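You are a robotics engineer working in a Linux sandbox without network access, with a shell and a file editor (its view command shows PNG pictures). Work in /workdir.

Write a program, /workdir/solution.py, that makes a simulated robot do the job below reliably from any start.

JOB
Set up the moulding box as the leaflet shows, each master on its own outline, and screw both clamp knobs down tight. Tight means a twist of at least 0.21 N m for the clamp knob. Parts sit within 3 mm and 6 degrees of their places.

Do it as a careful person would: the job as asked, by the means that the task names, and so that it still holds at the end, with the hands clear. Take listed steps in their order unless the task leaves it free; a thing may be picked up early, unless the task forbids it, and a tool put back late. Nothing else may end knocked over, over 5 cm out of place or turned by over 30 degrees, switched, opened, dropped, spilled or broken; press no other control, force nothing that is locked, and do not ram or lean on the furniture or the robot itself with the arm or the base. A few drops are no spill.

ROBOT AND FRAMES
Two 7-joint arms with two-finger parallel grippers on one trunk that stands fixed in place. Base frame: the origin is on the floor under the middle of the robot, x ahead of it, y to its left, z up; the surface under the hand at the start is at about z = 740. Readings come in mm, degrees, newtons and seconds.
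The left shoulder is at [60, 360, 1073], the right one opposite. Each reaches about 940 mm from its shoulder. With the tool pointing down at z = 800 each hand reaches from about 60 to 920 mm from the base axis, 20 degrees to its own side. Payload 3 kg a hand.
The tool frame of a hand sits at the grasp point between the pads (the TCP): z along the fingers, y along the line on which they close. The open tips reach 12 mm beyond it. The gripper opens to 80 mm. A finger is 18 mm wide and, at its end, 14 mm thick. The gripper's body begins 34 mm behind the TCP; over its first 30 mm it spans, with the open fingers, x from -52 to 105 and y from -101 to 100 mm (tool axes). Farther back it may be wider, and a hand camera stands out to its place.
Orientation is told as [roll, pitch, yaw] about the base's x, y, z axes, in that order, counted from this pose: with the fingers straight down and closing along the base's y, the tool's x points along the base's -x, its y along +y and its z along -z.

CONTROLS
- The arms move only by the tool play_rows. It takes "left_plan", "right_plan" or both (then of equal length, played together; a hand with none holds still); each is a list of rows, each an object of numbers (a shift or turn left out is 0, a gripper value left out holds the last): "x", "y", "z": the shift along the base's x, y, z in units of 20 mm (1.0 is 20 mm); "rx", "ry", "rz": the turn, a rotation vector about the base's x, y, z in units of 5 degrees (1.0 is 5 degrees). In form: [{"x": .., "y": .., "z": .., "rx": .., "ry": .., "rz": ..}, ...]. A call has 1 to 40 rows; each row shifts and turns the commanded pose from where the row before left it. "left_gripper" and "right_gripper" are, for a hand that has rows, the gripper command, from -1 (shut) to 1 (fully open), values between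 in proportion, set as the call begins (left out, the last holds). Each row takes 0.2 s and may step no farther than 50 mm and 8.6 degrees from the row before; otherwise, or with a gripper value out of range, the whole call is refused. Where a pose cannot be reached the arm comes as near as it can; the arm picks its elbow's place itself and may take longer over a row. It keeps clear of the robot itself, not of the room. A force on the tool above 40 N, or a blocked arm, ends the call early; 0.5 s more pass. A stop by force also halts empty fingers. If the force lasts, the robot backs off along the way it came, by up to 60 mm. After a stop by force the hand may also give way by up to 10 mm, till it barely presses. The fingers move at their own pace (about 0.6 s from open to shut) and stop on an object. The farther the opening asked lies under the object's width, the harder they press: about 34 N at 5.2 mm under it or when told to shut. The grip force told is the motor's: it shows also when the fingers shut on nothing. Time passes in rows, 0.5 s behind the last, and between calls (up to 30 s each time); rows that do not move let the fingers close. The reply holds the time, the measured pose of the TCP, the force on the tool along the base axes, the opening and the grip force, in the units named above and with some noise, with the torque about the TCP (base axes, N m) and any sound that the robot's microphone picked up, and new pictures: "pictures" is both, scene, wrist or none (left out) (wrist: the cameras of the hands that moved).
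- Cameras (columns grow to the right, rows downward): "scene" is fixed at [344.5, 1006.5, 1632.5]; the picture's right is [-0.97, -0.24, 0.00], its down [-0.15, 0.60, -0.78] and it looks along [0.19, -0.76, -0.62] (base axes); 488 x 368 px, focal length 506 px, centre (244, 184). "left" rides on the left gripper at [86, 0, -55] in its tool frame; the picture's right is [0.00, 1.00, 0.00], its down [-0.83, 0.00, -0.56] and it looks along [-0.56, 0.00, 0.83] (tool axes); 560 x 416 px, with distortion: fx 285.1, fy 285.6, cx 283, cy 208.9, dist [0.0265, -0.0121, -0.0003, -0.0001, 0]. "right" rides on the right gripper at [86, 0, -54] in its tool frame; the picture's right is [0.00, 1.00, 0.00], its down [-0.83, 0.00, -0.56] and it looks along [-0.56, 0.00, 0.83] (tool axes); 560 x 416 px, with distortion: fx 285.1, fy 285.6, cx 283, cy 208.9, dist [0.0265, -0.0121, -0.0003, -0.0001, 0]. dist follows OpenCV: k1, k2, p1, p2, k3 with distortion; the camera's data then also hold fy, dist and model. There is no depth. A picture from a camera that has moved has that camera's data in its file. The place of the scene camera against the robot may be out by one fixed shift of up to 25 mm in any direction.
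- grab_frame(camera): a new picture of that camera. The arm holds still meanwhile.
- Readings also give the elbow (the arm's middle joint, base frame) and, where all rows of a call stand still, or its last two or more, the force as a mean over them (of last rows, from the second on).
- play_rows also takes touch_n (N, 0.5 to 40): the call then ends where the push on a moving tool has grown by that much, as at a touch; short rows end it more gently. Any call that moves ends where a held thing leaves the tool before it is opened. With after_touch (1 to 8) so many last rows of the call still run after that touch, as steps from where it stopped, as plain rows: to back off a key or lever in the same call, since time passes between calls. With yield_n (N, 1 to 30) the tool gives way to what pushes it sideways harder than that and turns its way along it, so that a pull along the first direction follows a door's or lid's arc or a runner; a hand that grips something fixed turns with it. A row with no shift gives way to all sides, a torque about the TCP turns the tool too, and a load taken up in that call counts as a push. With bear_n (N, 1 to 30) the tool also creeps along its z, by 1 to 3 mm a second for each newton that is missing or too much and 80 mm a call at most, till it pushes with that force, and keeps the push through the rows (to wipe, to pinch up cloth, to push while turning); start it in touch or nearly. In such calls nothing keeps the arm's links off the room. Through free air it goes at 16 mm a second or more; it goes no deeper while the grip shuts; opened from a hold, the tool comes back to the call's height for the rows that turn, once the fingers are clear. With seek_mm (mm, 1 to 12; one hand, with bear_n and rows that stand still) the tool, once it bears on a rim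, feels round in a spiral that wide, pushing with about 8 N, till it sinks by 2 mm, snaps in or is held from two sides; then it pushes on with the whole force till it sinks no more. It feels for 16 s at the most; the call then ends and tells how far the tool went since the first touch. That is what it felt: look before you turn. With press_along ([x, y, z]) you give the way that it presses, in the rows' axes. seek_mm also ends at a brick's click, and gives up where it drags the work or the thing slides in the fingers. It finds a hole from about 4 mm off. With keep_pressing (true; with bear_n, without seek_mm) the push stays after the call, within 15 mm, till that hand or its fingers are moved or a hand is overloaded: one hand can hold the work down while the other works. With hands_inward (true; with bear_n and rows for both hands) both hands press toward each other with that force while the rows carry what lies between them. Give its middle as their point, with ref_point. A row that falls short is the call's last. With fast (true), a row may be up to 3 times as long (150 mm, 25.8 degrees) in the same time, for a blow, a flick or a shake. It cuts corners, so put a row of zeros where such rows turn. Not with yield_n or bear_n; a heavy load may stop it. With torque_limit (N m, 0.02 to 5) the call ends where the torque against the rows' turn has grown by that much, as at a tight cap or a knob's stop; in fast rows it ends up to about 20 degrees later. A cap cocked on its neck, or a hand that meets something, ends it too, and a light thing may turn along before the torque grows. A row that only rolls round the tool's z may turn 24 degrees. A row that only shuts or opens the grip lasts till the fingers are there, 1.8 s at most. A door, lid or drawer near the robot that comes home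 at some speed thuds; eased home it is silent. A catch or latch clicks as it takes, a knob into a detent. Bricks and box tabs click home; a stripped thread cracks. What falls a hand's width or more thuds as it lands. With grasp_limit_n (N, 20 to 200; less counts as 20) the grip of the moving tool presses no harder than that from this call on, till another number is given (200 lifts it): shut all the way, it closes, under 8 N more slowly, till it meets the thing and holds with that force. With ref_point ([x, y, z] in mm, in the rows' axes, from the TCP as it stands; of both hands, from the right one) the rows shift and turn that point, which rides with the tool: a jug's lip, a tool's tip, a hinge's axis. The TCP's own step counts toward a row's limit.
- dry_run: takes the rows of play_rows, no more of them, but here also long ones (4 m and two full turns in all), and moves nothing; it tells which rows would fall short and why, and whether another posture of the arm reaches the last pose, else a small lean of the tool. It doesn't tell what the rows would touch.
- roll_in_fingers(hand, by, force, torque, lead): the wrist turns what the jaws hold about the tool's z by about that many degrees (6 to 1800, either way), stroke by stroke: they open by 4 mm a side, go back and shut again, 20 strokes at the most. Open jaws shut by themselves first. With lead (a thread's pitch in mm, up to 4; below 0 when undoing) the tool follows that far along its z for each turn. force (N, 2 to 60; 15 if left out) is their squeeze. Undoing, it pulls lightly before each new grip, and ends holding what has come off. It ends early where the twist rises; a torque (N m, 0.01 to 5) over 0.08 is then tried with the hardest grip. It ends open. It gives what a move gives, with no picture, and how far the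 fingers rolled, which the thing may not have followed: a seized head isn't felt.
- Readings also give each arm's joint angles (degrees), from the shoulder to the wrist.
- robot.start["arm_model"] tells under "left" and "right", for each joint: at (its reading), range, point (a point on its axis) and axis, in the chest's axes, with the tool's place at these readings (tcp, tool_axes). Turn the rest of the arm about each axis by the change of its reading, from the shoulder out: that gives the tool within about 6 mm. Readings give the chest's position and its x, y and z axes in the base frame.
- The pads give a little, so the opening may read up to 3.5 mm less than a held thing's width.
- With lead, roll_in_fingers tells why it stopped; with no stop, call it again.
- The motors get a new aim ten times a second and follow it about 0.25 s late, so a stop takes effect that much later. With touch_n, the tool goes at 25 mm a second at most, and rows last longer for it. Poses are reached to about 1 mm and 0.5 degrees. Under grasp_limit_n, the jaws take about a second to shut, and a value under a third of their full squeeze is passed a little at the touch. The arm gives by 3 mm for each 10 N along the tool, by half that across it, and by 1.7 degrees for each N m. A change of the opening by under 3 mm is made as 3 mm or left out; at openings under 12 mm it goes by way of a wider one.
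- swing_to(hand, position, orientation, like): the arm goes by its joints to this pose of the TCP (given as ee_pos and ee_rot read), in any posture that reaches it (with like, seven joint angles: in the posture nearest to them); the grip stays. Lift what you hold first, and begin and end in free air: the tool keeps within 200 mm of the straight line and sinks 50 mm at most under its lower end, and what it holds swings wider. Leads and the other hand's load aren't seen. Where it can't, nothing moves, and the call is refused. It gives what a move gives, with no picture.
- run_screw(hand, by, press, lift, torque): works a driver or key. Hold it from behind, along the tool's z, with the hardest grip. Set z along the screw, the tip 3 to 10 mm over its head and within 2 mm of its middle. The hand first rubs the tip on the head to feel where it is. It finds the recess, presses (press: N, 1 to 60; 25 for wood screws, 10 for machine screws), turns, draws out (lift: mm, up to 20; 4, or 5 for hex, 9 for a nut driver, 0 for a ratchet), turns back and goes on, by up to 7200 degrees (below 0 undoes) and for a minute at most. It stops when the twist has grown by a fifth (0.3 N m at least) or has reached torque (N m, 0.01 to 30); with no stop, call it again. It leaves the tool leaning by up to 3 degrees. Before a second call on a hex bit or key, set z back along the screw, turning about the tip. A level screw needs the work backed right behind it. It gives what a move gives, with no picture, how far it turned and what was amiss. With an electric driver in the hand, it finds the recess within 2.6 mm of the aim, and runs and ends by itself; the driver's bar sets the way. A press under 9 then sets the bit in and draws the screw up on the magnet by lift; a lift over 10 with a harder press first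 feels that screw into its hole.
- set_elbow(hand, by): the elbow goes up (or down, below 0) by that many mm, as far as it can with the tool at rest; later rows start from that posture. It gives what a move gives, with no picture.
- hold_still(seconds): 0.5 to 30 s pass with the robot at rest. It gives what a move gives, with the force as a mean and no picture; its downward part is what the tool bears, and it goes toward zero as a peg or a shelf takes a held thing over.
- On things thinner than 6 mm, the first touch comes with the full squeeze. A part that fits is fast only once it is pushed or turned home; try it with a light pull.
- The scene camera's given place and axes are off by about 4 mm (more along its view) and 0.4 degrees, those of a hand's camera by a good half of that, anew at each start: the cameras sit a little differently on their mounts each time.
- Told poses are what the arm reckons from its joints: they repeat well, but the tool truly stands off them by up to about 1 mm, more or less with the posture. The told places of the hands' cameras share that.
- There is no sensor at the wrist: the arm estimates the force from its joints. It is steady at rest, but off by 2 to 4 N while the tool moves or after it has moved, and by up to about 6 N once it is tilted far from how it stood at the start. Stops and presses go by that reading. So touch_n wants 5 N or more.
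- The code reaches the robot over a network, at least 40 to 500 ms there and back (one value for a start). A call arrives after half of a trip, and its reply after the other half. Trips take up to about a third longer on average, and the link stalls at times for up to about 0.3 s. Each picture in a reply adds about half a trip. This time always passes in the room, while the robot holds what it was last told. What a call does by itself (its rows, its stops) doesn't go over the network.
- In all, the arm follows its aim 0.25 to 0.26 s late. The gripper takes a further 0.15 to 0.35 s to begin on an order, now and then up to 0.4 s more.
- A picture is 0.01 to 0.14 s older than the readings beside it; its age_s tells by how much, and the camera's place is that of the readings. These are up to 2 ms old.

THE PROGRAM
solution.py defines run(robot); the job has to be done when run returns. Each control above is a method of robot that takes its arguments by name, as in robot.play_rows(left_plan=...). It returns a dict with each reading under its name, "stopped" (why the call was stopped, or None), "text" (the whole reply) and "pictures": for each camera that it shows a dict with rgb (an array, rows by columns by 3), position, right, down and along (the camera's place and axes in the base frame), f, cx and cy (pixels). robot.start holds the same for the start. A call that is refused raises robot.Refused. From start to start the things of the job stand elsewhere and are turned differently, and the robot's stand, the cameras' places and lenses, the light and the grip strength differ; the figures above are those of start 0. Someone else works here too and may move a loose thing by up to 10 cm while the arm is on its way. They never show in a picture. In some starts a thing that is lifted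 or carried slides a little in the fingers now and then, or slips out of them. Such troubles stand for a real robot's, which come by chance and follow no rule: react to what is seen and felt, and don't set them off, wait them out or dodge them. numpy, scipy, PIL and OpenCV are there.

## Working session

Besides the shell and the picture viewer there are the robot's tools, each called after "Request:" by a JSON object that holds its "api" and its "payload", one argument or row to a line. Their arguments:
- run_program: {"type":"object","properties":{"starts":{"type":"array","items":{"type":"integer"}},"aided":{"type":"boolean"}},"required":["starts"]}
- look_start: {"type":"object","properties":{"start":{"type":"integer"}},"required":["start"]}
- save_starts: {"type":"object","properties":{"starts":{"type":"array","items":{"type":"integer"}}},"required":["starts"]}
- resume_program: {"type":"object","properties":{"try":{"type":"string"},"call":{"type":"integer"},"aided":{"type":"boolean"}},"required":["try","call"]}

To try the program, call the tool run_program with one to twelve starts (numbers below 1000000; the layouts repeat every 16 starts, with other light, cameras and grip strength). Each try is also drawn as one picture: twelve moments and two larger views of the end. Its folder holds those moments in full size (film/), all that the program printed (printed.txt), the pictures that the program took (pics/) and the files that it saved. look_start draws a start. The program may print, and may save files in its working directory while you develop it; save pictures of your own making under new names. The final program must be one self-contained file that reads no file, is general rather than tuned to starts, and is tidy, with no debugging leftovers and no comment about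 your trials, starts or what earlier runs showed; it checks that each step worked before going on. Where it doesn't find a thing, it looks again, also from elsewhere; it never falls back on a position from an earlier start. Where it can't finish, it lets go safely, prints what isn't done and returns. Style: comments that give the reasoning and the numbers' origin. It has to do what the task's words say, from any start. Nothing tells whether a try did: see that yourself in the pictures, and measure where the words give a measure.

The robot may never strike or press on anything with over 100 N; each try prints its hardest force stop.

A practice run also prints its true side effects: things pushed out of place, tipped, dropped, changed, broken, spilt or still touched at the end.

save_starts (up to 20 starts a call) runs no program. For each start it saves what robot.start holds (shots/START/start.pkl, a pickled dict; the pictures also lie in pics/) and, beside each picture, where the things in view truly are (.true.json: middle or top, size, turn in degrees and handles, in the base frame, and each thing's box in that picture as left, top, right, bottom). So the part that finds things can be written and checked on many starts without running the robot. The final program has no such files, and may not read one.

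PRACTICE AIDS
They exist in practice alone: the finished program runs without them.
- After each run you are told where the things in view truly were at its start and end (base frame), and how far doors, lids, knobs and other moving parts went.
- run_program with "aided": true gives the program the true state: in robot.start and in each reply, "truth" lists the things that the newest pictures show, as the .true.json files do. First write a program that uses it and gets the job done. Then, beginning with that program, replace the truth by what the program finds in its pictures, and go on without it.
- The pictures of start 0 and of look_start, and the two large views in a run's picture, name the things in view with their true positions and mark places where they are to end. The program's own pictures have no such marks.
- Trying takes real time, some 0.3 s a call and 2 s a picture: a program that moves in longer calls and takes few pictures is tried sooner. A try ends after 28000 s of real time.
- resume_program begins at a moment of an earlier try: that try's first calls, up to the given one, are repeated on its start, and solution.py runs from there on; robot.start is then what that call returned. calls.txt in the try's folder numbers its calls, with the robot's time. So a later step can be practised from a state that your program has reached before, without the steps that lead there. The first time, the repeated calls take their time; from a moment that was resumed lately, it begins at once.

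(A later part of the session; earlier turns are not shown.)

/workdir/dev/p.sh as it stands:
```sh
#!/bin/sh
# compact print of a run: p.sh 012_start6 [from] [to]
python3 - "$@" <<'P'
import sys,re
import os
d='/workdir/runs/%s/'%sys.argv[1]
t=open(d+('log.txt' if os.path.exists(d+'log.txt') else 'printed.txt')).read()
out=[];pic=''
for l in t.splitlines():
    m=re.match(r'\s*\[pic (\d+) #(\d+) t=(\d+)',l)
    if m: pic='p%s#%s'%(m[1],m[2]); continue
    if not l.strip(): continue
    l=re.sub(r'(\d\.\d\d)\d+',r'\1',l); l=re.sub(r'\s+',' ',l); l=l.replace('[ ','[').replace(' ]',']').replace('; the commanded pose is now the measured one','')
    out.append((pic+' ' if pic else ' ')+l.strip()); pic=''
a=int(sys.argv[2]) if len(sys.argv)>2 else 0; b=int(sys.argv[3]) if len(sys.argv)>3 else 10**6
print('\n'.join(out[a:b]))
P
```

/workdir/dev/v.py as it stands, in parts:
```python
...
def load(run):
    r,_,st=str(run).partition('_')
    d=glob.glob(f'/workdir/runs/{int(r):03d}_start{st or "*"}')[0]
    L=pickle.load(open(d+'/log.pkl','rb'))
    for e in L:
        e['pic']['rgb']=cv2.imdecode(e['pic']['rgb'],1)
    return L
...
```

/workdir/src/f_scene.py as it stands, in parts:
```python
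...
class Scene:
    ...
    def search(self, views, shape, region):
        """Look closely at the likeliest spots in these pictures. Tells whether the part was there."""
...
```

```bash
cd /workdir && python3 - <<'E'
import re
L=open('runs/020_start272/replies.txt').read().split('\n#')
def show(a,b):
    for l in L:
        n=int(re.match(r'#?(\d+)',l).group(1))
        if a<=n<=b:
            l=re.sub(r'\| \w+_(ft_torque|mean force|grasp_force): [^|]*','',l).replace('\n   ','').replace('right_','').replace("right joints allow a turn about the tool's z of",'roll')
            print(l[:520])
show(96,112); print(); show(236,256)
E
```

```text
96 play_rows {'plan': 2} t: 208.5 | ee_pos: [889.6, -271.4, 791.3] | ee_rot: [0.0, 20.0, -167.8] | ft_force: [-0.3, 1.0, 0.0] | width: 48.6 | joint angles: [157.9, -82.8, -123.8, 54.6, -68.8, 48.4, -164.1] | roll: [280.0, -40.0]
97 play_rows {'plan': 18, 'touch_n': 8} t: 212.9 | ee_pos: [889.9, -271.0, 756.6] | ee_rot: [0.0, 20.0, -167.3] | ft_force: [-1.3, 0.1, -0.4] | width: 48.6 | joint angles: [159.9, -87.0, -124.4, 50.4, -69.3, 46.8, -165.9] | roll: [280.0, -40.0]
98 play_rows {'plan': 1, 'gripper': -1.0} t: 214.8 | ee_pos: [890.0, -271.1, 757.0] | ee_rot: [0.0, 20.0, -167.4] | ft_force: [-1.5, 0.2, -0.4] | width: 35.6 | joint angles: [159.9, -87.0, -124.4, 50.4, -69.3, 46.8, -165.9] | roll: [280.0, -40.0]
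99 play_rows {'plan': 3} t: 216.2 | ee_pos: [889.6, -271.6, 787.3] | ee_rot: [0.0, 20.0, -167.4] | ft_force: [-1.2, 2.4, -1.0] | width: 35.6 | joint angles: [157.9, -83.5, -123.3, 54.2, -69.3, 48.4, -164.7] | roll: [280.0, -40.0]
100 set_elbow {'hand': 'right', 'by': 300} t: 217.6 | ee_pos: [889.8, -271.8, 787.3] | ee_rot: [0.0, 20.0, -167.4] | ft_force: [-1.9, 1.1, -1.1] | width: 35.6 | joint angles: [163.0, -77.3, -137.6, 55.3, -52.7, 42.5, -168.0] | right hand out of reach, approached as far as the arm can: row 1
101 play_rows {'plan': 16} t: 221.5 | ee_pos: [639.0, -25.5, 850.5] | ee_rot: [0.0, 20.0, 102.0] | ft_force: [-1.8, 0.7, 0.3] | width: 35.6 | joint angles: [163.8, -91.1, -89.3, 86.8, -101.9, 107.6, -33.1] | right hand out of reach, approached as far as the arm can: row 15 (row 15: joint 1 at its end (1 is at the shoulder); short by 15.0 mm and 4.0 degrees) | roll: [150.0, -170.0]
102 set_elbow {'hand': 'right', 'by': 300} t: 222.6 | ee_pos: [639.0, -25.8, 850.9] | ee_rot: [0.0, 19.8, 102.3] | ft_force: [-0.5, 0.1, -0.5] | width: 35.6 | joint angles: [163.6, -89.4, -90.8, 86.9, -100.0, 106.0, -33.2] | right hand out of reach, approached as far as the arm can: row 1
103 play_rows {'plan': 2} t: 223.6 | ee_pos: [638.0, -26.1, 850.7] | ee_rot: [0.1, 19.8, 101.8] | ft_force: [-0.6, 0.1, -0.2] | width: 35.6 | joint angles: [163.6, -89.5, -90.8, 87.0, -99.9, 106.2, -32.6] | right hand out of reach, approached as far as the arm can: row 1 (row 1: joint 1 at its end (1 is at the shoulder); short by 21.0 mm and 5.0 degrees) | roll: [150.0, -170.0]
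104 set_elbow {'hand': 'right', 'by': 300} t: 227.4 | ee_pos: [638.2, -26.1, 850.8] | ee_rot: [0.1, 19.9, 101.8] | ft_force: [-0.9, -0.7, 0.0] | width: 35.6 | joint angles: [163.7, -88.5, -91.6, 86.9, -98.9, 105.4, -32.5] | right hand out of reach, approached as far as the arm can: row 1
105 play_rows {'plan': 10} t: 228.5 | ee_pos: [649.5, -27.0, 847.7] | ee_rot: [0.0, 19.8, 105.9] | ft_force: [-2.3, 0.3, -0.3] | width: 35.6 | joint angles: [163.8, -93.5, -87.7, 86.2, -105.7, 108.0, -38.2] | right hand out of reach, approached as far as the arm can: row 1 (row 1: joint 1 at its end (1 is at the shoulder); short by 6.0 mm and 3.0 degrees) | roll: [150.0, -170.0]
106 set_elbow {'hand': 'right', 'by': 300} t: 229.7 | ee_pos: [649.5, -27.3, 847.7] | ee_rot: [0.1, 19.8, 106.3] | ft_force: [0.0, -0.9, -0.6] | width: 35.6 | joint angles: [163.7, -89.1, -91.7, 86.1, -101.0, 104.3, -37.8] | right hand out of reach, approached as far as the arm can: row 1
107 play_rows {'plan': 9} t: 230.9 | ee_pos: [668.5, -29.4, 843.2] | ee_rot: [0.0, 19.8, 113.3] | ft_force: [-2.5, -0.3, 0.0] | width: 35.6 | joint angles: [163.9, -90.7, -91.1, 84.5, -104.8, 102.8, -46.4] | right hand out of reach, approached as far as the arm can: row 2 (row 2: joint 1 at its end (1 is at the shoulder); short by 18.0 mm and 8.0 degrees) | roll: [160.0, -160.0]
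108 set_elbow {'hand': 'right', 'by': 300} t: 234.8 | ee_pos: [668.3, -29.3, 843.2] | ee_rot: [0.1, 19.8, 113.3] | ft_force: [-2.5, -0.4, 0.1] | width: 35.6 | joint angles: [163.9, -90.7, -91.1, 84.5, -104.8, 102.8, -46.4] | right hand out of reach, approached as far as the arm can: row 1
109 play_rows {'plan': 6} t: 236.8 | ee_pos: [744.8, -88.9, 797.4] | ee_rot: [-0.3, 20.1, 130.2] | ft_force: [-2.3, 1.3, 0.2] | width: 35.6 | joint angles: [160.6, -87.8, -101.7, 78.4, -104.6, 85.5, -69.4] | roll: [190.0, -140.0]
110 grab_frame {'camera': 'right'}
111 play_rows {'plan': 3} t: 238.9 | ee_pos: [745.6, -88.7, 776.1] | ee_rot: [-0.2, 20.1, 130.2] | ft_force: [-1.6, 0.6, -0.9] | width: 35.6 | joint angles: [161.9, -87.2, -105.3, 76.9, -103.0, 82.2, -68.9] | roll: [190.0, -140.0]
112 play_rows {'plan': 18, 'touch_n': 8} t: 242.4 | ee_pos: [745.8, -89.2, 757.2] | ee_rot: [-0.2, 20.1, 130.2] | ft_force: [-1.0, 0.0, -0.2] | width: 35.6 | joint angles: [162.5, -88.5, -106.6, 75.7, -103.7, 80.8, -68.8] | roll: [190.0, -140.0] | stopped in row 13 (right hand): the force on the tool changed by as much as was asked; the commanded pose now lies on the row's line, as far along as the tool got

236 play_rows {'plan': 18, 'touch_n': 8} t: 527.8 | ee_pos: [561.0, -266.1, 754.9] | ee_rot: [-0.1, -0.3, -61.1] | ft_force: [0.1, 2.5, 0.5] | width: 45.0 | joint angles: [146.8, -39.9, -142.1, 128.5, -54.6, 29.3, 109.5] | roll: [20.0, -330.0]
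237 play_rows {'plan': 1, 'gripper': -1.0} t: 529.4 | ee_pos: [561.0, -266.1, 755.0] | ee_rot: [-0.1, -0.4, -61.0] | ft_force: [0.2, 2.3, 0.6] | width: 32.0 | joint angles: [146.8, -39.8, -142.1, 128.5, -54.6, 29.3, 109.5] | roll: [20.0, -330.0]
238 play_rows {'plan': 3} t: 530.8 | ee_pos: [560.8, -265.7, 784.9] | ee_rot: [-0.1, -0.4, -61.0] | ft_force: [1.0, 1.2, -0.8] | width: 32.0 | joint angles: [143.1, -36.1, -137.4, 130.4, -50.7, 31.5, 106.8] | roll: [20.0, -320.0]
239 set_elbow {'hand': 'right', 'by': 300} t: 532.1 | ee_pos: [560.9, -265.5, 784.8] | ee_rot: [-0.1, -0.4, -61.0] | ft_force: [-0.6, 1.8, -0.7] | width: 32.0 | joint angles: [156.2, -30.4, -149.8, 132.0, -36.9, 25.7, 98.0] | right hand out of reach, approached as far as the arm can: row 1
240 play_rows {'plan': 24} t: 537.6 | ee_pos: [619.8, 49.4, 853.4] | ee_rot: [-0.3, -0.4, 78.5] | ft_force: [0.0, 1.5, 0.7] | width: 32.0 | joint angles: [163.5, -89.3, -92.2, 87.5, -89.5, 87.3, -7.5] | right hand out of reach, approached as far as the arm can: row 22 (row 22: joint 1 at its end (1 is at the shoulder); short by 5.0 mm and 2.0 degrees) | roll: [120.0, -200.0]
241 set_elbow {'hand': 'right', 'by': 300} t: 538.7 | ee_pos: [619.5, 49.6, 853.7] | ee_rot: [-0.3, -0.5, 78.4] | ft_force: [0.1, 1.4, 0.7] | width: 32.0 | joint angles: [163.5, -89.3, -92.3, 87.5, -89.4, 87.3, -7.4] | right hand out of reach, approached as far as the arm can: row 1
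242 play_rows {'plan': 1} t: 539.8 | ee_pos: [619.7, 50.9, 853.9] | ee_rot: [0.1, -0.4, 78.9] | ft_force: [0.6, 1.5, 1.6] | width: 32.0 | joint angles: [163.8, -91.7, -90.0, 87.0, -91.5, 89.5, -8.2] | right hand out of reach, approached as far as the arm can: row 1 (row 1: joint 1 at its end (1 is at the shoulder); short by 5.0 mm and 2.0 degrees) | roll: [120.0, -200.0]
243 grab_frame {'camera': 'right'}
244 set_elbow {'hand': 'right', 'by': 300} t: 542.0 | ee_pos: [619.7, 50.7, 853.6] | ee_rot: [0.1, -0.3, 78.9] | ft_force: [0.9, 1.1, 1.2] | width: 32.0 | joint angles: [163.8, -90.2, -91.4, 87.0, -90.0, 88.3, -8.2] | right hand out of reach, approached as far as the arm can: row 1
245 play_rows {'plan': 2} t: 543.4 | ee_pos: [619.2, 52.3, 815.3] | ee_rot: [-0.6, -0.7, 82.0] | ft_force: [-0.4, 2.0, 1.1] | width: 32.0 | joint angles: [163.7, -98.8, -88.5, 87.1, -99.3, 90.1, -11.3] | roll: [0.0, 0.0]
246 grab_frame {'camera': 'right'}
247 play_rows {'plan': 3} t: 545.4 | ee_pos: [619.2, 52.2, 815.3] | ee_rot: [-0.6, -0.7, 81.9] | ft_force: [-0.5, 2.0, 0.9] | width: 32.0 | joint angles: [163.7, -98.8, -88.5, 87.1, -99.3, 90.2, -11.3] | right hand out of reach, approached as far as the arm can: row 1 (row 1: joint 1, 2 at its end (1 is at the shoulder); short by 9.0 mm and 0.0 degrees) | roll: [130.0, -190.0]
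248 play_rows {'plan': 11} t: 547.8 | ee_pos: [620.6, 50.2, 797.9] | ee_rot: [-0.1, -0.6, 81.4] | ft_force: [0.6, 1.2, -1.0] | width: 32.0 | joint angles: [163.8, -99.0, -90.3, 86.2, -99.0, 88.5, -11.3] | right hand out of reach, approached as far as the arm can: row 8 (row 8: joint 1, 2 at its end (1 is at the shoulder); short by 4.0 mm and 0.0 degrees) | roll: [120.0, -190.0]
249 play_rows {'plan': 15, 'touch_n': 8} t: 549.8 | ee_pos: [620.4, 49.3, 789.6] | ee_rot: [-0.1, -0.6, 80.9] | ft_force: [-0.4, 2.9, 0.3] | width: 32.0 | joint angles: [163.8, -99.4, -91.0, 86.1, -99.3, 87.8, -10.9] | right hand out of reach, approached as far as the arm can: row 6 (row 6: joint 1, 2 at its end (1 is at the shoulder); short by 4.0 mm and 1.0 degrees) | roll: [120.0, -190.0]
250 play_rows {'plan': 5, 'bear_n': 10, 'press_along': [0, 0, -1], 'seek_mm': 4} t: 562.6 | ee_pos: [620.0, 48.5, 781.3] | ee_rot: [-0.1, -0.6, 81.0] | ft_force: [0.6, 1.5, 0.6] | width: 32.0 | joint angles: [163.7, -99.8, -91.7, 85.9, -99.6, 87.1, -11.0] | right hand out of reach, approached as far as the arm can: row 3, 4, 5 (row 3: joint 1, 2 at its end (1 is at the shoulder); short by 0.0 mm and 0.0 degrees) | roll: [120.0, -190.0]
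251 play_rows {'plan': 5, 'bear_n': 10, 'press_along': [0, 0, -1], 'seek_mm': 4} t: 580.2 | ee_pos: [617.1, 48.9, 778.9] | ee_rot: [-0.4, -0.7, 80.8] | ft_force: [3.0, -2.1, 9.0] | width: 32.0 | joint angles: [163.5, -98.4, -93.4, 86.6, -98.5, 85.5, -10.1] | right hand out of reach, approached as far as the arm can: row 2, 3, 4, 5 (row 2: joint 1, 2 at its end (1 is at the shoulder); short by 0.0 mm and 0.0 degrees) | roll: [0.0, -190.0] | the right tool went since the first touch: [-2.9, 0.8, 0.0]
252 set_elbow {'hand': 'right', 'by': 300} t: 581.3 | ee_pos: [617.1, 49.0, 778.9] | ee_rot: [-0.4, -0.7, 80.8] | ft_force: [2.9, -1.8, 9.0] | width: 32.0 | joint angles: [163.5, -98.4, -93.4, 86.6, -98.5, 85.4, -10.1] | right hand out of reach, approached as far as the arm can: row 1
253 play_rows {'plan': 3} t: 582.5 | ee_pos: [616.2, 52.1, 799.4] | ee_rot: [0.1, -0.5, 82.3] | ft_force: [-0.9, 2.5, 1.1] | width: 32.0 | joint angles: [163.8, -98.6, -90.6, 86.7, -98.3, 88.5, -11.6] | right hand out of reach, approached as far as the arm can: row 2 (row 2: joint 1, 2 at its end (1 is at the shoulder); short by 25.0 mm and 0.0 degrees) | roll: [130.0, -190.0]
254 set_elbow {'hand': 'right', 'by': 300} t: 583.7 | ee_pos: [616.3, 52.0, 799.5] | ee_rot: [0.1, -0.6, 82.3] | ft_force: [-1.0, 2.6, 0.4] | width: 32.0 | joint angles: [163.8, -97.4, -91.7, 86.8, -97.1, 87.4, -11.5] | right hand out of reach, approached as far as the arm can: row 1
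255 play_rows {'plan': 2} t: 584.7 | ee_pos: [615.6, 53.0, 808.6] | ee_rot: [0.1, -0.6, 82.3] | ft_force: [0.0, 2.5, 0.0] | width: 32.0 | joint angles: [163.8, -98.7, -89.3, 87.0, -98.6, 89.7, -11.5] | right hand out of reach, approached as far as the arm can: row 1 (row 1: joint 1, 2 at its end (1 is at the shoulder); short by 18.0 mm and 0.0 degrees) | roll: [130.0, -190.0]
256 set_elbow {'hand': 'right', 'by': 300} t: 589.2 | ee_pos: [615.8, 52.9, 808.7] | ee_rot: [0.1, -0.6, 82.3] | ft_force: [-0.4, 2.7, 0.5] | width: 32.0 | joint angles: [163.8, -97.3, -90.6, 86.9, -97.0, 88.4, -11.4] | right hand out of reach, approached as far as the arm can: row 1
```

```bash
cd /workdir && cat > dev/t57.py <<'E'
import re,glob,sys,os
import numpy as np
for f in sorted(glob.glob('/workdir/runs/0*/replies.txt')):
    run=f.split('/')[-2]
    if not re.match(sys.argv[1],run): continue
    L=open(f).read().split('\n#'); J={'left':[],'right':[]}; ends=[]
    for l in L:
        m=re.search(r'(left|right)_joint angles: \[([^\]]*)\]',l)
        if not m: continue
        n=int(re.match(r'#?(\d+)',l).group(1)); J[m.group(1)].append([n]+list(map(float,m.group(2).split(','))))
        e=re.search(r'joint ([\d, ]+) at its end',l)
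        if e: ends.append((n,e.group(1)))
    out=[]
    for h,a in J.items():
        a=np.array(a); fl=a[np.abs(a[:,3])>90]
        if len(fl): out.append('%s flipped %d calls from #%d to #%d, max|q1| %.0f'%(h,len(fl),fl[0,0],fl[-1,0],np.abs(fl[:,1]).max()))
    if out or ends: print(run,out,'ends',len(ends),ends[:4])
E
python3 dev/t57.py '01[4-9]|02'; python3 - <<'E'
import pickle
d=pickle.load(open('/workdir/shots/0/start.pkl','rb'))
print(d['arm_model']['right']['range'])
E
python3 - <<'E'
import re
L=open('/workdir/runs/020_start272/replies.txt').read().split('\n#')
for l in L:
    n=int(re.match(r'#?(\d+)',l).group(1))
    m=re.search(r'right_ee_pos: (\[[^\]]*\]).*right_ee_rot: (\[[^\]]*\]).*right_joint angles: (\[[^\]]*\])',l)
    if m and 20<n<95: print(n,l.split()[1],*m.groups())
E
```

```text
014_start209 [] ends 1 [(203, '6')]
014_start212 [] ends 1 [(223, '5')]
015_start232 ['left flipped 47 calls from #182 to #278, max|q1| 164'] ends 2 [(236, '1, 7'), (238, '1, 7')]
020_start272 ['right flipped 306 calls from #45 to #487, max|q1| 164'] ends 29 [(101, '1'), (103, '1'), (105, '1'), (107, '1')]
[[-164.0, 164.0], [-99.0, 99.0], [-164.0, 164.0], [6.0, 174.0], [-164.0, 164.0], [-33.0, 179.0], [-209.0, 119.0]]
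22 set_elbow [623.3, -32.4, 914.7] [-0.1, 0.4, 108.8] [16.1, 28.9, 15.7, 103.3, -10.5, 49.2, -71.9]
23 play_rows [381.4, -599.2, 1030.6] [0.0, 0.1, 0.0] [-23.8, -23.3, -12.6, 148.7, -6.2, 54.4, -31.8]
33 play_rows [516.5, -272.3, 808.4] [-0.1, -0.1, 41.2] [3.8, 17.3, 6.1, 143.6, -5.7, 19.1, -26.2]
34 play_rows [516.5, -272.3, 808.5] [-0.1, -0.1, 41.2] [3.8, 17.3, 6.1, 143.6, -5.7, 19.2, -26.2]
36 play_rows [517.5, -269.7, 789.0] [-0.1, 0.0, 42.1] [4.5, 20.8, 5.5, 142.6, -6.9, 16.8, -25.9]
37 play_rows [518.4, -269.4, 755.4] [-0.1, -0.1, 42.1] [5.8, 26.6, 3.9, 140.8, -8.2, 12.7, -24.8]
38 play_rows [518.2, -269.7, 754.4] [-0.1, -0.1, 42.1] [5.8, 26.8, 3.9, 140.8, -8.2, 12.5, -24.8]
39 play_rows [517.8, -269.9, 784.7] [-0.1, 0.0, 42.1] [4.5, 21.5, 5.4, 142.3, -7.2, 16.3, -25.7]
40 play_rows [517.9, -269.5, 820.0] [0.0, -35.1, 42.2] [-48.6, 34.0, 47.8, 155.9, -7.7, -22.9, -45.6]
41 play_rows [518.0, -269.7, 819.6] [0.1, -35.1, 42.2] [-48.6, 34.0, 47.7, 155.9, -7.8, -22.9, -45.6]
42 play_rows [518.0, -269.7, 819.6] [0.1, -35.1, 42.2] [-48.6, 34.0, 47.7, 155.9, -7.8, -22.9, -45.6]
43 play_rows [518.0, -269.7, 819.6] [0.1, -35.1, 42.2] [-48.6, 34.0, 47.7, 155.9, -7.8, -22.9, -45.6]
44 set_elbow [518.2, -269.9, 819.8] [0.1, -35.1, 42.2] [-43.7, 31.7, 40.6, 155.2, -19.5, -23.5, -34.3]
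45 play_rows [491.0, -210.5, 969.0] [0.0, 0.0, -63.7] [118.4, 36.7, -100.8, 140.2, 44.4, 57.1, 50.6]
47 set_elbow [491.0, -210.7, 969.5] [0.0, 0.0, -63.7] [140.4, 13.4, -121.0, 142.8, 16.2, 45.3, 70.9]
48 play_rows [455.8, -281.0, 969.8] [-0.2, 0.0, 11.3] [141.5, 24.7, -128.5, 151.6, 26.0, 47.4, -19.3]
50 set_elbow [455.8, -280.8, 969.6] [-0.3, 0.0, 11.1] [146.5, 22.4, -133.6, 151.9, 22.1, 46.2, -16.2]
51 play_rows [516.4, -333.2, 970.1] [0.3, 0.3, 86.6] [134.9, 10.1, -131.3, 142.6, 10.5, 45.0, -91.0]
53 play_rows [516.3, -333.5, 969.7] [0.3, 0.3, 86.4] [134.9, 10.2, -131.3, 142.7, 10.5, 44.9, -90.7]
54 play_rows [555.9, -240.2, 861.2] [0.0, -0.6, -62.2] [144.6, -21.6, -133.1, 134.3, -29.8, 34.0, 97.0]
56 set_elbow [555.8, -240.0, 861.5] [0.0, -0.4, -62.0] [153.0, -18.7, -141.1, 134.8, -22.8, 32.4, 91.9]
57 play_rows [553.4, -247.3, 860.1] [0.0, 0.0, 12.9] [129.4, -30.1, -119.1, 133.5, -43.6, 39.5, 30.2]
59 set_elbow [553.3, -247.2, 860.2] [0.1, 0.1, 12.6] [150.2, -18.8, -139.4, 135.5, -23.0, 32.2, 16.5]
60 play_rows [558.4, -251.3, 861.1] [-0.1, 0.3, 88.3] [131.3, -28.7, -121.3, 133.0, -41.7, 38.8, -47.0]
62 set_elbow [558.0, -250.9, 861.5] [-0.1, 0.3, 88.0] [158.3, -17.1, -147.4, 135.1, -18.2, 31.6, -62.7]
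63 play_rows [646.8, -377.8, 808.5] [0.0, -0.4, 47.0] [136.5, -40.6, -138.4, 116.3, -42.5, 39.1, -21.2]
64 play_rows [646.9, -377.3, 808.2] [-0.1, -0.4, 47.2] [136.6, -40.5, -138.5, 116.3, -42.6, 39.0, -21.2]
66 play_rows [647.6, -377.1, 788.8] [0.1, -0.1, 49.1] [135.7, -44.6, -137.6, 114.7, -47.4, 39.8, -20.4]
67 play_rows [647.2, -376.8, 754.9] [-0.2, 0.2, 49.0] [135.6, -50.2, -138.1, 112.6, -54.5, 39.4, -16.3]
68 play_rows [647.2, -376.8, 755.0] [-0.3, 0.2, 49.1] [135.6, -50.1, -138.0, 112.6, -54.5, 39.4, -16.3]
69 play_rows [647.1, -377.6, 785.4] [-0.2, 0.2, 49.0] [133.0, -47.0, -134.6, 114.2, -52.2, 41.7, -17.6]
70 play_rows [648.0, -376.7, 821.0] [-0.3, -34.6, 49.1] [111.0, -56.8, -124.9, 125.8, -52.8, 11.5, -30.4]
71 play_rows [648.0, -376.8, 820.6] [-0.3, -34.6, 49.1] [111.0, -56.8, -125.0, 125.8, -52.8, 11.5, -30.4]
72 play_rows [648.0, -376.8, 820.6] [-0.3, -34.6, 49.1] [111.0, -56.8, -125.0, 125.8, -52.8, 11.5, -30.4]
73 play_rows [648.0, -376.8, 820.6] [-0.3, -34.6, 49.1] [111.0, -56.8, -125.0, 125.8, -52.8, 11.5, -30.4]
74 set_elbow [648.1, -376.4, 820.9] [-0.3, -34.7, 49.2] [144.6, -32.7, -146.3, 125.0, 57.7, 13.5, -113.3]
75 play_rows [634.8, -312.1, 969.4] [0.3, -0.1, -76.7] [124.2, -25.1, -115.5, 118.3, -28.5, 53.6, 100.9]
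77 set_elbow [634.8, -311.8, 969.2] [0.2, 0.0, -76.6] [140.8, -16.4, -134.2, 119.1, -15.2, 50.2, 91.8]
78 play_rows [584.9, -372.6, 970.5] [-0.2, 0.0, -1.4] [112.6, -9.3, -113.3, 129.8, -12.0, 47.2, 8.7]
80 play_rows [631.9, -436.3, 970.5] [0.2, 0.1, 73.5] [108.9, -28.9, -111.5, 117.3, -32.9, 56.2, -59.0]
82 play_rows [631.8, -436.8, 970.2] [0.2, 0.1, 73.3] [108.9, -28.9, -111.5, 117.3, -32.8, 56.2, -58.9]
83 set_elbow [631.8, -436.5, 970.4] [0.2, 0.0, 73.3] [131.0, -15.9, -137.0, 118.7, -14.0, 50.6, -71.4]
84 play_rows [767.2, -312.8, 852.4] [-0.2, 0.3, -71.6] [149.6, -54.6, -134.8, 85.2, -42.4, 58.6, 97.1]
86 set_elbow [766.9, -313.0, 852.7] [-0.1, 0.3, -71.4] [161.0, -47.4, -151.4, 86.7, -25.9, 52.8, 89.1]
87 play_rows [762.5, -319.0, 852.3] [0.0, -0.1, 3.7] [142.9, -59.7, -125.2, 86.0, -52.7, 62.5, 25.9]
89 set_elbow [763.1, -318.3, 852.5] [0.1, -0.1, 3.5] [160.9, -46.4, -152.1, 88.2, -25.5, 51.7, 13.9]
90 play_rows [766.5, -322.7, 853.5] [-0.3, -0.1, 78.4] [142.8, -60.1, -125.0, 85.2, -53.0, 62.7, -49.3]
92 set_elbow [767.1, -321.4, 853.8] [-0.2, -0.2, 78.4] [160.7, -46.9, -151.9, 87.1, -25.6, 52.2, -61.5]
93 play_rows [889.2, -273.2, 810.4] [0.0, 20.0, -167.7] [156.8, -80.7, -123.2, 56.7, -68.2, 49.3, -163.8]
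94 play_rows [889.1, -273.3, 810.5] [0.0, 20.0, -167.8] [156.8, -80.7, -123.2, 56.7, -68.2, 49.4, -163.7]
```

```bash
cd /workdir && for r in 280 285 275 286 277; do echo == $r; dev/p.sh 020_start$r | grep "Trouble\|SABO\|examined\|set down\|take .*master\|width.* for [234][0-9]" | grep -v "for 26.0\|for 32.0" | cut -c1-130 | head -50; done; grep -h -B1 "hardest at" runs/020_start286/replies.txt | head -2 | cut -c1-900
```

```text
== 280
p10#34 take heart master right cost 6.4 lean 0 [-0.8 -0.1 0.] [0. -0. -0.1] [0.86 0.86 405.62]
 width 37.1 for 37.7 23.0 [-0. -0.2 0.7]
p14#52 take butterfly master right cost 7.4 lean 0 [0.8 0.2 0.] [0. -0. 1.1] [0.77 0.71 378.94]
 width 43.4 for 44.2 23.0 [-0.2 0.3 0.8]
 SABOTAGE ('butterfly', 'tumble')
 Trouble: the butterfly master slipped out of the fingers.
 examined butterfly master [863.6 -268.4 749.2] tilt 180 41 [0.81 0.77 789.95] support 0.0
p24#90 take frog master left cost 7.9 lean 0 [-0.1 0.4 -0.] [0. 0. 1.1] [0.84 0.81 353.03]
 width 37.7 for 38.5 22.9 [0.5 -0.6 1.4]
 SABOTAGE ('frog', 'tumble')
 Trouble: the frog master slipped out of the fingers.
 examined frog master [617.3 -60.5 748.8] tilt 0 85 [0.68 0.63 884.83] support 0.0
p34#129 take butterfly master right cost 31.3 lean 55 [-1.4 1.3 -0.] [-0. 0. 0.3] [0.05 0. 335.63]
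 Trouble: the butterfly master is no longer where it was.
 examined butterfly master [774.3 -307.6 749.2] tilt 180 52 [0.75 0.72 845.55] support 0.0
p44#157 take frog master right cost 15.0 lean 0 [0.9 0.4 0.] [-0. -0. -2.7] [0.73 0.63 323.53]
 width 43.6 for 44.3 23.2 [-0.2 -0. 0.4]
 set down frog master [540.7 -21.7 750.1] low 1.2 tilt 0
p46#170 take frog master right cost 7.5 lean 0 [-0.4 -0.4 0.] [0. -0. -0.3] [0.79 0.75 329.26]
 width 32.0 for 32.7 23.0 [0.4 0.1 0.3]
p50#187 take butterfly master right cost 28.1 lean 30 [-0. -0.6 0.2] [-0.1 0.3 0.2] [0.8 0.8 375.53]
 width 29.3 for 28.8 23.3 [-0. 0.5 -0.7]
 set down butterfly master [540.1 -82.3 761.4] low -0.6 tilt 90
 examined butterfly master [536.1 -86.2 758.2] tilt 90 30 [0.75 0.72 656.07] support 0.0
p55#211 take butterfly master right cost 22.1 lean 35 [-0.6 -0.7 0.3] [0.9 -0.3 0.9] [0.76 0.75 441.58]
 Trouble: the fingers met something at the butterfly master.
 examined butterfly master [536.3 -86. 758.4] tilt 90 30 [0.74 0.7 684.6] support 0.0
p65#243 take butterfly master right cost 23.9 lean 43 [1.1 0.4 -0.] [0.1 -0.6 -0.2] [0.77 0.72 168.81]
 Trouble: the fingers met something at the butterfly master.
 examined butterfly master [536.5 -85.7 758.1] tilt 90 30 [0.76 0.73 680.49] support 0.0
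p75#273 take butterfly master right cost 22.5 lean 25 [-0.7 -0.7 0.1] [0.2 0.6 0.9] [0.79 0.79 379.45]
 Trouble: the fingers met something at the butterfly master.
 examined butterfly master [536.9 -85.5 758.4] tilt 90 32 [0.74 0.71 695.72] support 0.0
p85#305 take butterfly master right cost 25.3 lean 31 [1.2 0.3 0.1] [0.1 -0.5 -2.] [0.82 0.78 249.52]
 Trouble: the fingers met something at the butterfly master.
 examined butterfly master [537.2 -85.2 758.2] tilt 90 30 [0.71 0.68 686.48] support 0.0
p95#336 take butterfly master left cost 24.7 lean 25 [-1. -1.9 0.3] [0.7 -0.5 0.4] [0.85 0.84 385.8]
 Trouble: the fingers met something at the butterfly master.
 examined butterfly master [538.4 -84.2 758.1] tilt 90 30 [0.78 0.74 681.72] support 0.0
p105#370 take butterfly master left cost 25.2 lean 21 [-2.2 -1.4 0.3] [0.8 0.5 0.5] [0.86 0.86 365.53]
 Trouble: the fingers met something at the butterfly master.
 examined butterfly master [529. -87.4 754.4] tilt 90 32 [0.85 0.8 707.33] support 0.0
p115#402 take butterfly master right cost 22.6 lean 30 [0. -1.9 0.7] [0. -0.2 1.2] [0.85 0.85 435.23]
 width 42.8 for 44.0 22.6 [0.2 -0.8 0.3]
 set down butterfly master [540.1 -51.2 748.9] low -2.8 tilt 10
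 examined butterfly master [541.7 -52.8 749.3] tilt 0 30 [0.82 0.78 940.11] support 0.0
p120#425 take butterfly master right cost 7.2 lean 0 [-0. -1.3 0.] [-0. 0. -0.2] [0.85 0.85 363.04]
 width 27.7 for 28.8 23.1 [-0.1 0.2 -0.6]
== 285
p10#33 take heart master left cost 7.3 lean 0 [0.2 -0.6 0.] [-0. 0. 1.1] [0.9 0.9 391.79]
 width 37.0 for 37.7 30.6 [-0. -0.4 1.1]
 SABOTAGE ('heart', 'tumble')
 Trouble: the heart master slipped out of the fingers.
 examined heart master [492.9 -13.1 749.3] tilt 180 31 [0.79 0.7 703.48] support 0.0
p17#62 take butterfly master right cost 10.9 lean 10 [0.3 2.9 0.] [0. 0. 1.9] [0.87 0.87 313.06]
 width 28.1 for 28.8 31.1 [0.6 0.1 0.9]
 SABOTAGE ('butterfly', 'tumble')
 Trouble: the butterfly master slipped out of the fingers.
 examined butterfly master [455.3 13.9 749.2] tilt 180 -45 [0.89 0.88 824.9] support 0.0
p24#91 take heart master right cost 41.6 lean 45 [4. -3.9 -0.] [0. -0. 0.4] [0.29 0.14 284.35]
 Trouble: the heart master is no longer where it was.
 examined heart master [493.8 -29.5 749.3] tilt 180 43 [0.8 0.75 743.02] support 0.0
p31#111 take heart master left cost 43.7 lean 45 [-0.6 -0.9 -0.1] [0.2 0.2 0.] [0.92 0.84 274.23]
 width 36.7 for 37.5 31.1 [0.2 -0.6 -0.2]
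 set down heart master [443.8 -250.4 765.7] low 0.1 tilt 98
 examined heart master [462.2 -263.9 757.6] tilt 90 130 [0.89 0.88 664.09] support 0.0
p36#133 take frog master right cost 13.6 lean 20 [0.4 -0.3 0.] [-0. 0. -1.2] [0.73 0.73 351.17]
 width 38.6 for 39.3 31.0 [0.4 0.1 -0.6]
p40#150 take butterfly master right cost 32.3 lean 55 [0.4 0.1 0.2] [-0.1 0.1 -0.2] [0.87 0.81 337.27]
 width 29.1 for 28.8 30.7 [0.7 -0. -0.3]
 set down butterfly master [443.5 79.9 762.5] low 0.4 tilt 90
 examined butterfly master [451.2 79.6 758.1] tilt 90 178 [0.89 0.89 696.37] support 0.0
p45#172 take heart master left cost 30.6 lean 40 [0. -1. 0.] [-0.1 0.1 0.2] [0.9 0.9 268.14]
 width 43.4 for 44.3 31.6 [0.5 -0.1 1.]
 set down heart master [415.1 -10.7 754.7] low 0.0 tilt 20
 examined heart master [414.6 -14.8 749.3] tilt 0 -177 [0.77 0.73 849.97] support 0.0
p50#198 take heart master left cost 6.9 lean 0 [-0.2 -1.3 0.] [-0. -0. -0.8] [0.93 0.86 388.01]
 Trouble: the fingers met something at the heart master.
 examined heart master [414.5 -14.8 749.3] tilt 0 -177 [0.76 0.73 866.62] support 0.0
p60#233 take heart master right cost 7.3 lean 0 [0.5 0.2 0.] [0. -0. 0.2] [0.84 0.73 445.31]
 Trouble: the fingers met something at the heart master.
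 examined heart master [414.5 -14.7 749.3] tilt 0 -177 [0.76 0.73 876.12] support 0.0
p70#264 take heart master left cost 8.5 lean 0 [-0. -1.3 0.] [0. 0. -1.1] [0.84 0.82 365.71]
 Trouble: the fingers met something at the heart master.
 examined heart master [414.5 -14.9 749.3] tilt 0 -177 [0.78 0.75 885.41] support 0.0
p80#298 take heart master left cost 8.9 lean 0 [0.1 -1.1 0.] [-0. -0. -1.1] [0.94 0.88 356.37]
 Trouble: the fingers met something at the heart master.
 examined heart master [414.6 -14.9 749.3] tilt 0 -176 [0.77 0.73 879.72] support 0.0
p90#331 take heart master right cost 8.9 lean 0 [0.4 0.1 0.] [-0. -0. -0.2] [0.8 0.69 428.01]
 Trouble: the fingers met something at the heart master.
 examined heart master [414.7 -15. 749.3] tilt 0 -177 [0.81 0.78 886.07] support 0.0
p100#364 take heart master right cost 9.2 lean 0 [0.2 0.7 0.] [-0. -0. 0.9] [0.78 0.7 397.05]
 Trouble: the fingers met something at the heart master.
 examined heart master [414.6 -14.9 749.3] tilt 0 -177 [0.79 0.75 878.68] support 0.0
p110#395 take heart master left cost 9.5 lean 0 [-0.3 -1. 0.] [-0. 0. 0.2] [0.79 0.78 372.45]
 width 37.7 for 38.5 31.1 [-0.1 -0.4 -0.7]
p114#413 take butterfly master left cost 28.9 lean 21 [-0. -0.5 -0.1] [-0.2 -0. 0.5] [0.87 0.86 352.28]
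 width 29.5 for 28.8 31.2 [-0.4 -0.2 -1.3]
 set down butterfly master [443.5 80.7 759.1] low 0.1 tilt 30
== 275
p10#32 take frog master left cost 7.2 lean 0 [-4.5 -76.9 0.] [0. -0. -4.3] [0.79 0.78 432.21]
p11#35 take heart master left cost 7.3 lean 0 [1.5 -1. 0.] [-0. 0. -0.5] [0.93 0.93 400.24]
 width 37.0 for 37.7 35.8 [0.1 0.9 1.4]
 SABOTAGE ('heart', 'tumble')
 Trouble: the heart master slipped out of the fingers.
 examined heart master [620.2 -82.3 754.7] tilt 90 111 [0.85 0.85 658.88] support 0.0
p18#65 take butterfly master left cost 8.2 lean 10 [-0.2 -0.7 0.] [-0. 0. 0.] [0.87 0.83 399.24]
 width 27.8 for 28.8 35.7 [-0. 0.2 -0.5]
 SABOTAGE ('butterfly', 'tumble')
 Trouble: the butterfly master slipped out of the fingers.
 examined butterfly master [470.5 355.3 756.5] tilt 21 -30 [0.91 0.9 897.13] support 0.1
p25#92 take frog master left cost 8.6 lean 0 [-0. 0.3 0.] [-0. -0. 0.4] [0.82 0.82 338.93]
 width 31.8 for 32.7 35.9 [-0.3 -0.5 0.8]
p29#111 take butterfly master left cost 9.8 lean 21 [0. 0.6 0.2] [0.2 0.1 -0.] [0.91 0.91 362.83]
 width 28.3 for 28.8 35.4 [0.2 0.2 -0.6]
p33#131 take heart master right cost 25.0 lean 33 [-0.2 0.1 0.4] [-0.1 -0. -0.6] [0.69 0.69 416.33]
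 width 23.2 for 38.5 36.1 [3.4 1.3 9.5]
 Trouble: the fingers did not close on the heart master as they should.
 examined heart master [614.9 -76.2 754.8] tilt 90 113 [0.82 0.82 675.89] support 0.0
p43#167 take heart master right cost 25.1 lean 19 [-0. -0.2 0.3] [1. 0.5 -0.1] [0.83 0.83 345.33]
 width 23.7 for 38.5 36.5 [3.2 1.5 8.6]
 Trouble: the fingers did not close on the heart master as they should.
 examined heart master [610.4 -69.9 754.7] tilt 90 112 [0.86 0.86 675.41] support 0.0
p53#199 take heart master left cost 25.8 lean 19 [2.3 -1.1 0.1] [0.8 0.5 0.8] [0.83 0.83 361.03]
 width 37.0 for 38.5 36.0 [0. 0.1 -1.1]
 set down heart master [642.5 -87.8 755.8] low 1.6 tilt 20
 examined heart master [644.7 -87.6 749.3] tilt 0 63 [0.94 0.94 783.13] support 0.0
p58#226 take heart master left cost 7.5 lean 0 [1.2 -0.9 0.] [-0. 0. -0.] [0.92 0.92 378.53]
 width 37.8 for 38.5 35.3 [-0.3 -0.8 0.9]
 Trouble: the long wall slipped out of the fingers.
 examined long wall [689.6 542.8 762.] tilt 0 90 [0.98 0.98 1859.66] support 0.0
== 286
p10#33 take butterfly master right cost 7.2 lean 0 [0.6 0.5 0.] [0. -0. -0.1] [0.8 0.8 376.29]
 width 27.9 for 28.8 22.4 [-0.2 -0.2 0.9]
 SABOTAGE ('butterfly', 'tumble')
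 Trouble: the butterfly master slipped out of the fingers.
 examined butterfly master [788.2 -91. 749.2] tilt 180 126 [0.91 0.9 819.39] support 0.0
p17#59 take heart master right cost 7.8 lean 0 [0.6 0.3 0.] [0. 0. -0.] [0.84 0.84 390.67]
 width 37.8 for 38.5 23.4 [0.9 -0.3 0.5]
p21#79 take frog master left cost 8.2 lean 0 [-0.3 1.4 -0.] [0. -0. 0.3] [0.77 0.73 345.47]
 width 37.8 for 38.5 22.9 [0.4 0.7 -1.7]
 SABOTAGE ('frog', 'tumble')
 Trouble: the frog master slipped out of the fingers.
 examined frog master [517.6 -168.6 757.7] tilt 90 3 [0.83 0.82 723.98] support 0.0
p31#119 take butterfly master right cost 31.4 lean 55 [0.1 1.6 0.1] [0.1 -0. -0.1] [0.92 0.82 320.38]
 width 42.3 for 42.7 22.6 [0.7 -0. -0.]
 set down butterfly master [702.2 -172.3 762.9] low 1.0 tilt 90
 examined butterfly master [703.8 -171. 755.] tilt 90 25 [0.81 0.8 758.46] support 0.0
p36#144 take frog master right cost 25.6 lean 40 [0.5 -0.8 0.4] [-1.4 0.3 1.] [0.77 0.76 256.78]
 width 38.7 for 39.3 23.2 [0.3 0.1 -0.9]
 set down frog master [492.1 -111.9 754.7] low 0.1 tilt 20
 examined frog master [491. -110.9 748.8] tilt 0 30 [0.75 0.7 870.56] support 0.0
p41#168 take frog master left cost 7.7 lean 0 [-47.5 -53.3 0.] [-0. -0. -12.2] [0.69 0.67 409.46]
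p42#172 take frog master left cost 8.0 lean 0 [-1. -0.1 -0.] [0. 0. -2.1] [0.75 0.71 325.1]
 width 32.1 for 32.7 22.2 [0.2 -0.9 0.5]
p46#193 take butterfly master right cost 22.3 lean 50 [0.8 -0.7 0.3] [-0.5 -0.2 -1.4] [0.84 0.84 361.59]
 width 42.9 for 44.1 22.8 [0.1 0.1 0.9]
 set down butterfly master [702.1 -172.2 752.5] low 0.8 tilt 10
 examined butterfly master [702.5 -170.4 749.2] tilt 0 -32 [0.87 0.86 936.3] support 0.0
p51#215 take butterfly master right cost 6.7 lean 0 [0.2 0. 0.] [0. 0. 0.] [0.87 0.87 368.14]
 width 28.5 for 28.8 22.9 [-0.2 0.6 -1.3]
 set down clamp strap [462.3 8.3 744.7] low -0.3 tilt 0
== 277
p10#35 take frog master right cost 6.5 lean 0 [1. 0.2 -0.] [-0. 0. 1.] [0.67 0.67 321.8]
 width 31.9 for 32.7 35.8 [-0.3 -0.1 -0.4]
p14#55 take heart master left cost 8.7 lean 0 [-0.8 1.1 0.] [0. 0. -0.] [0.91 0.91 409.75]
 width 37.0 for 37.7 36.1 [-0.2 -0.1 -1.3]
 SABOTAGE ('heart', 'tumble')
 Trouble: the heart master slipped out of the fingers.
 examined heart master [535.7 -149.3 754.1] tilt 90 47 [0.74 0.72 734.07] support 0.0
p24#91 take butterfly master right cost 14.0 lean 20 [0.6 0.7 0.] [0. 0. -0.2] [0.62 0.62 387.56]
 width 43.3 for 44.2 36.0 [-0.1 0.6 -1.2]
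 SABOTAGE ('butterfly', 'tumble')
 Trouble: the butterfly master slipped out of the fingers.
 examined butterfly master [883.4 -93.2 749.2] tilt 0 161 [0.76 0.73 798.25] support 0.0
p34#127 take heart master right cost 27.3 lean 41 [-1. 0.3 0.2] [-0.6 0.7 0.] [0.9 0.89 280.64]
 width 36.5 for 37.5 36.0 [0.1 -0.9 1.]
 set down heart master [570.2 201.4 755.9] low 0.4 tilt 30
 examined heart master [567.8 201.8 749.3] tilt 0 176 [0.92 0.92 804.93] support 0.0
p39#149 take heart master left cost 6.4 lean 0 [-0.1 0.5 0.] [-0. -0. 1.2] [0.86 0.86 434.85]
 width 37.0 for 37.7 35.7 [0. 0.9 -0.7]
p43#168 take butterfly master right cost 27.2 lean 30 [0. 0.6 0.] [-0. 0. -1.3] [0.59 0.59 352.59]
 Trouble: the fingers met something at the butterfly master.
 examined butterfly master [883.2 -93. 749.3] tilt 0 161 [0.79 0.77 799.64] support 0.0
p53#200 take butterfly master right cost 28.3 lean 40 [0.3 0.3 0.] [-0. 0. -0.1] [0.92 0.87 322.95]
 width 27.6 for 28.8 35.7 [-0.2 0. -1.2]
 set down butterfly master [570.4 200.7 750.5] low 1.2 tilt 0
p55#216 take butterfly master left cost 6.1 lean 0 [-0.1 -1.3 0.] [-0. 0. 1.] [0.87 0.86 382.04]
 width 28.3 for 28.8 35.7 [0. 0.3 1.]
#228 play_rows {'right_plan': 5, 'bear_n': 10, 'press_along': [0, 0, -1], 'seek_mm': 4}
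    t: 504.1 | right_ee_pos: [605.8, 58.7, 771.7] | right_ee_rot: [0.2, 0.1, 91.4] | right_ft_force: [-1.3, 0.6, 2.6] | right_mean force: [-0.71, 0.81, 7.88] | right_ft_torque: [0.0, -0.27, -0.03] | right_width: 27.9 | right_grasp_force: 23.0 | right_joint angles: [40.1, 48.5, -3.0, 91.6, 3.5, 40.2, -56.0] | right joints allow a turn about the tool's z of: [200.0, -180.0] | the right tool went since the first touch: [0.8, 0.2, -0.1] | stops so far: 1, the hardest at 40 N | stopped in row 5 (right hand): the force on the tool passed its limit at 40 N (the readings are from after the stop); the commanded pose is now the measured one
```

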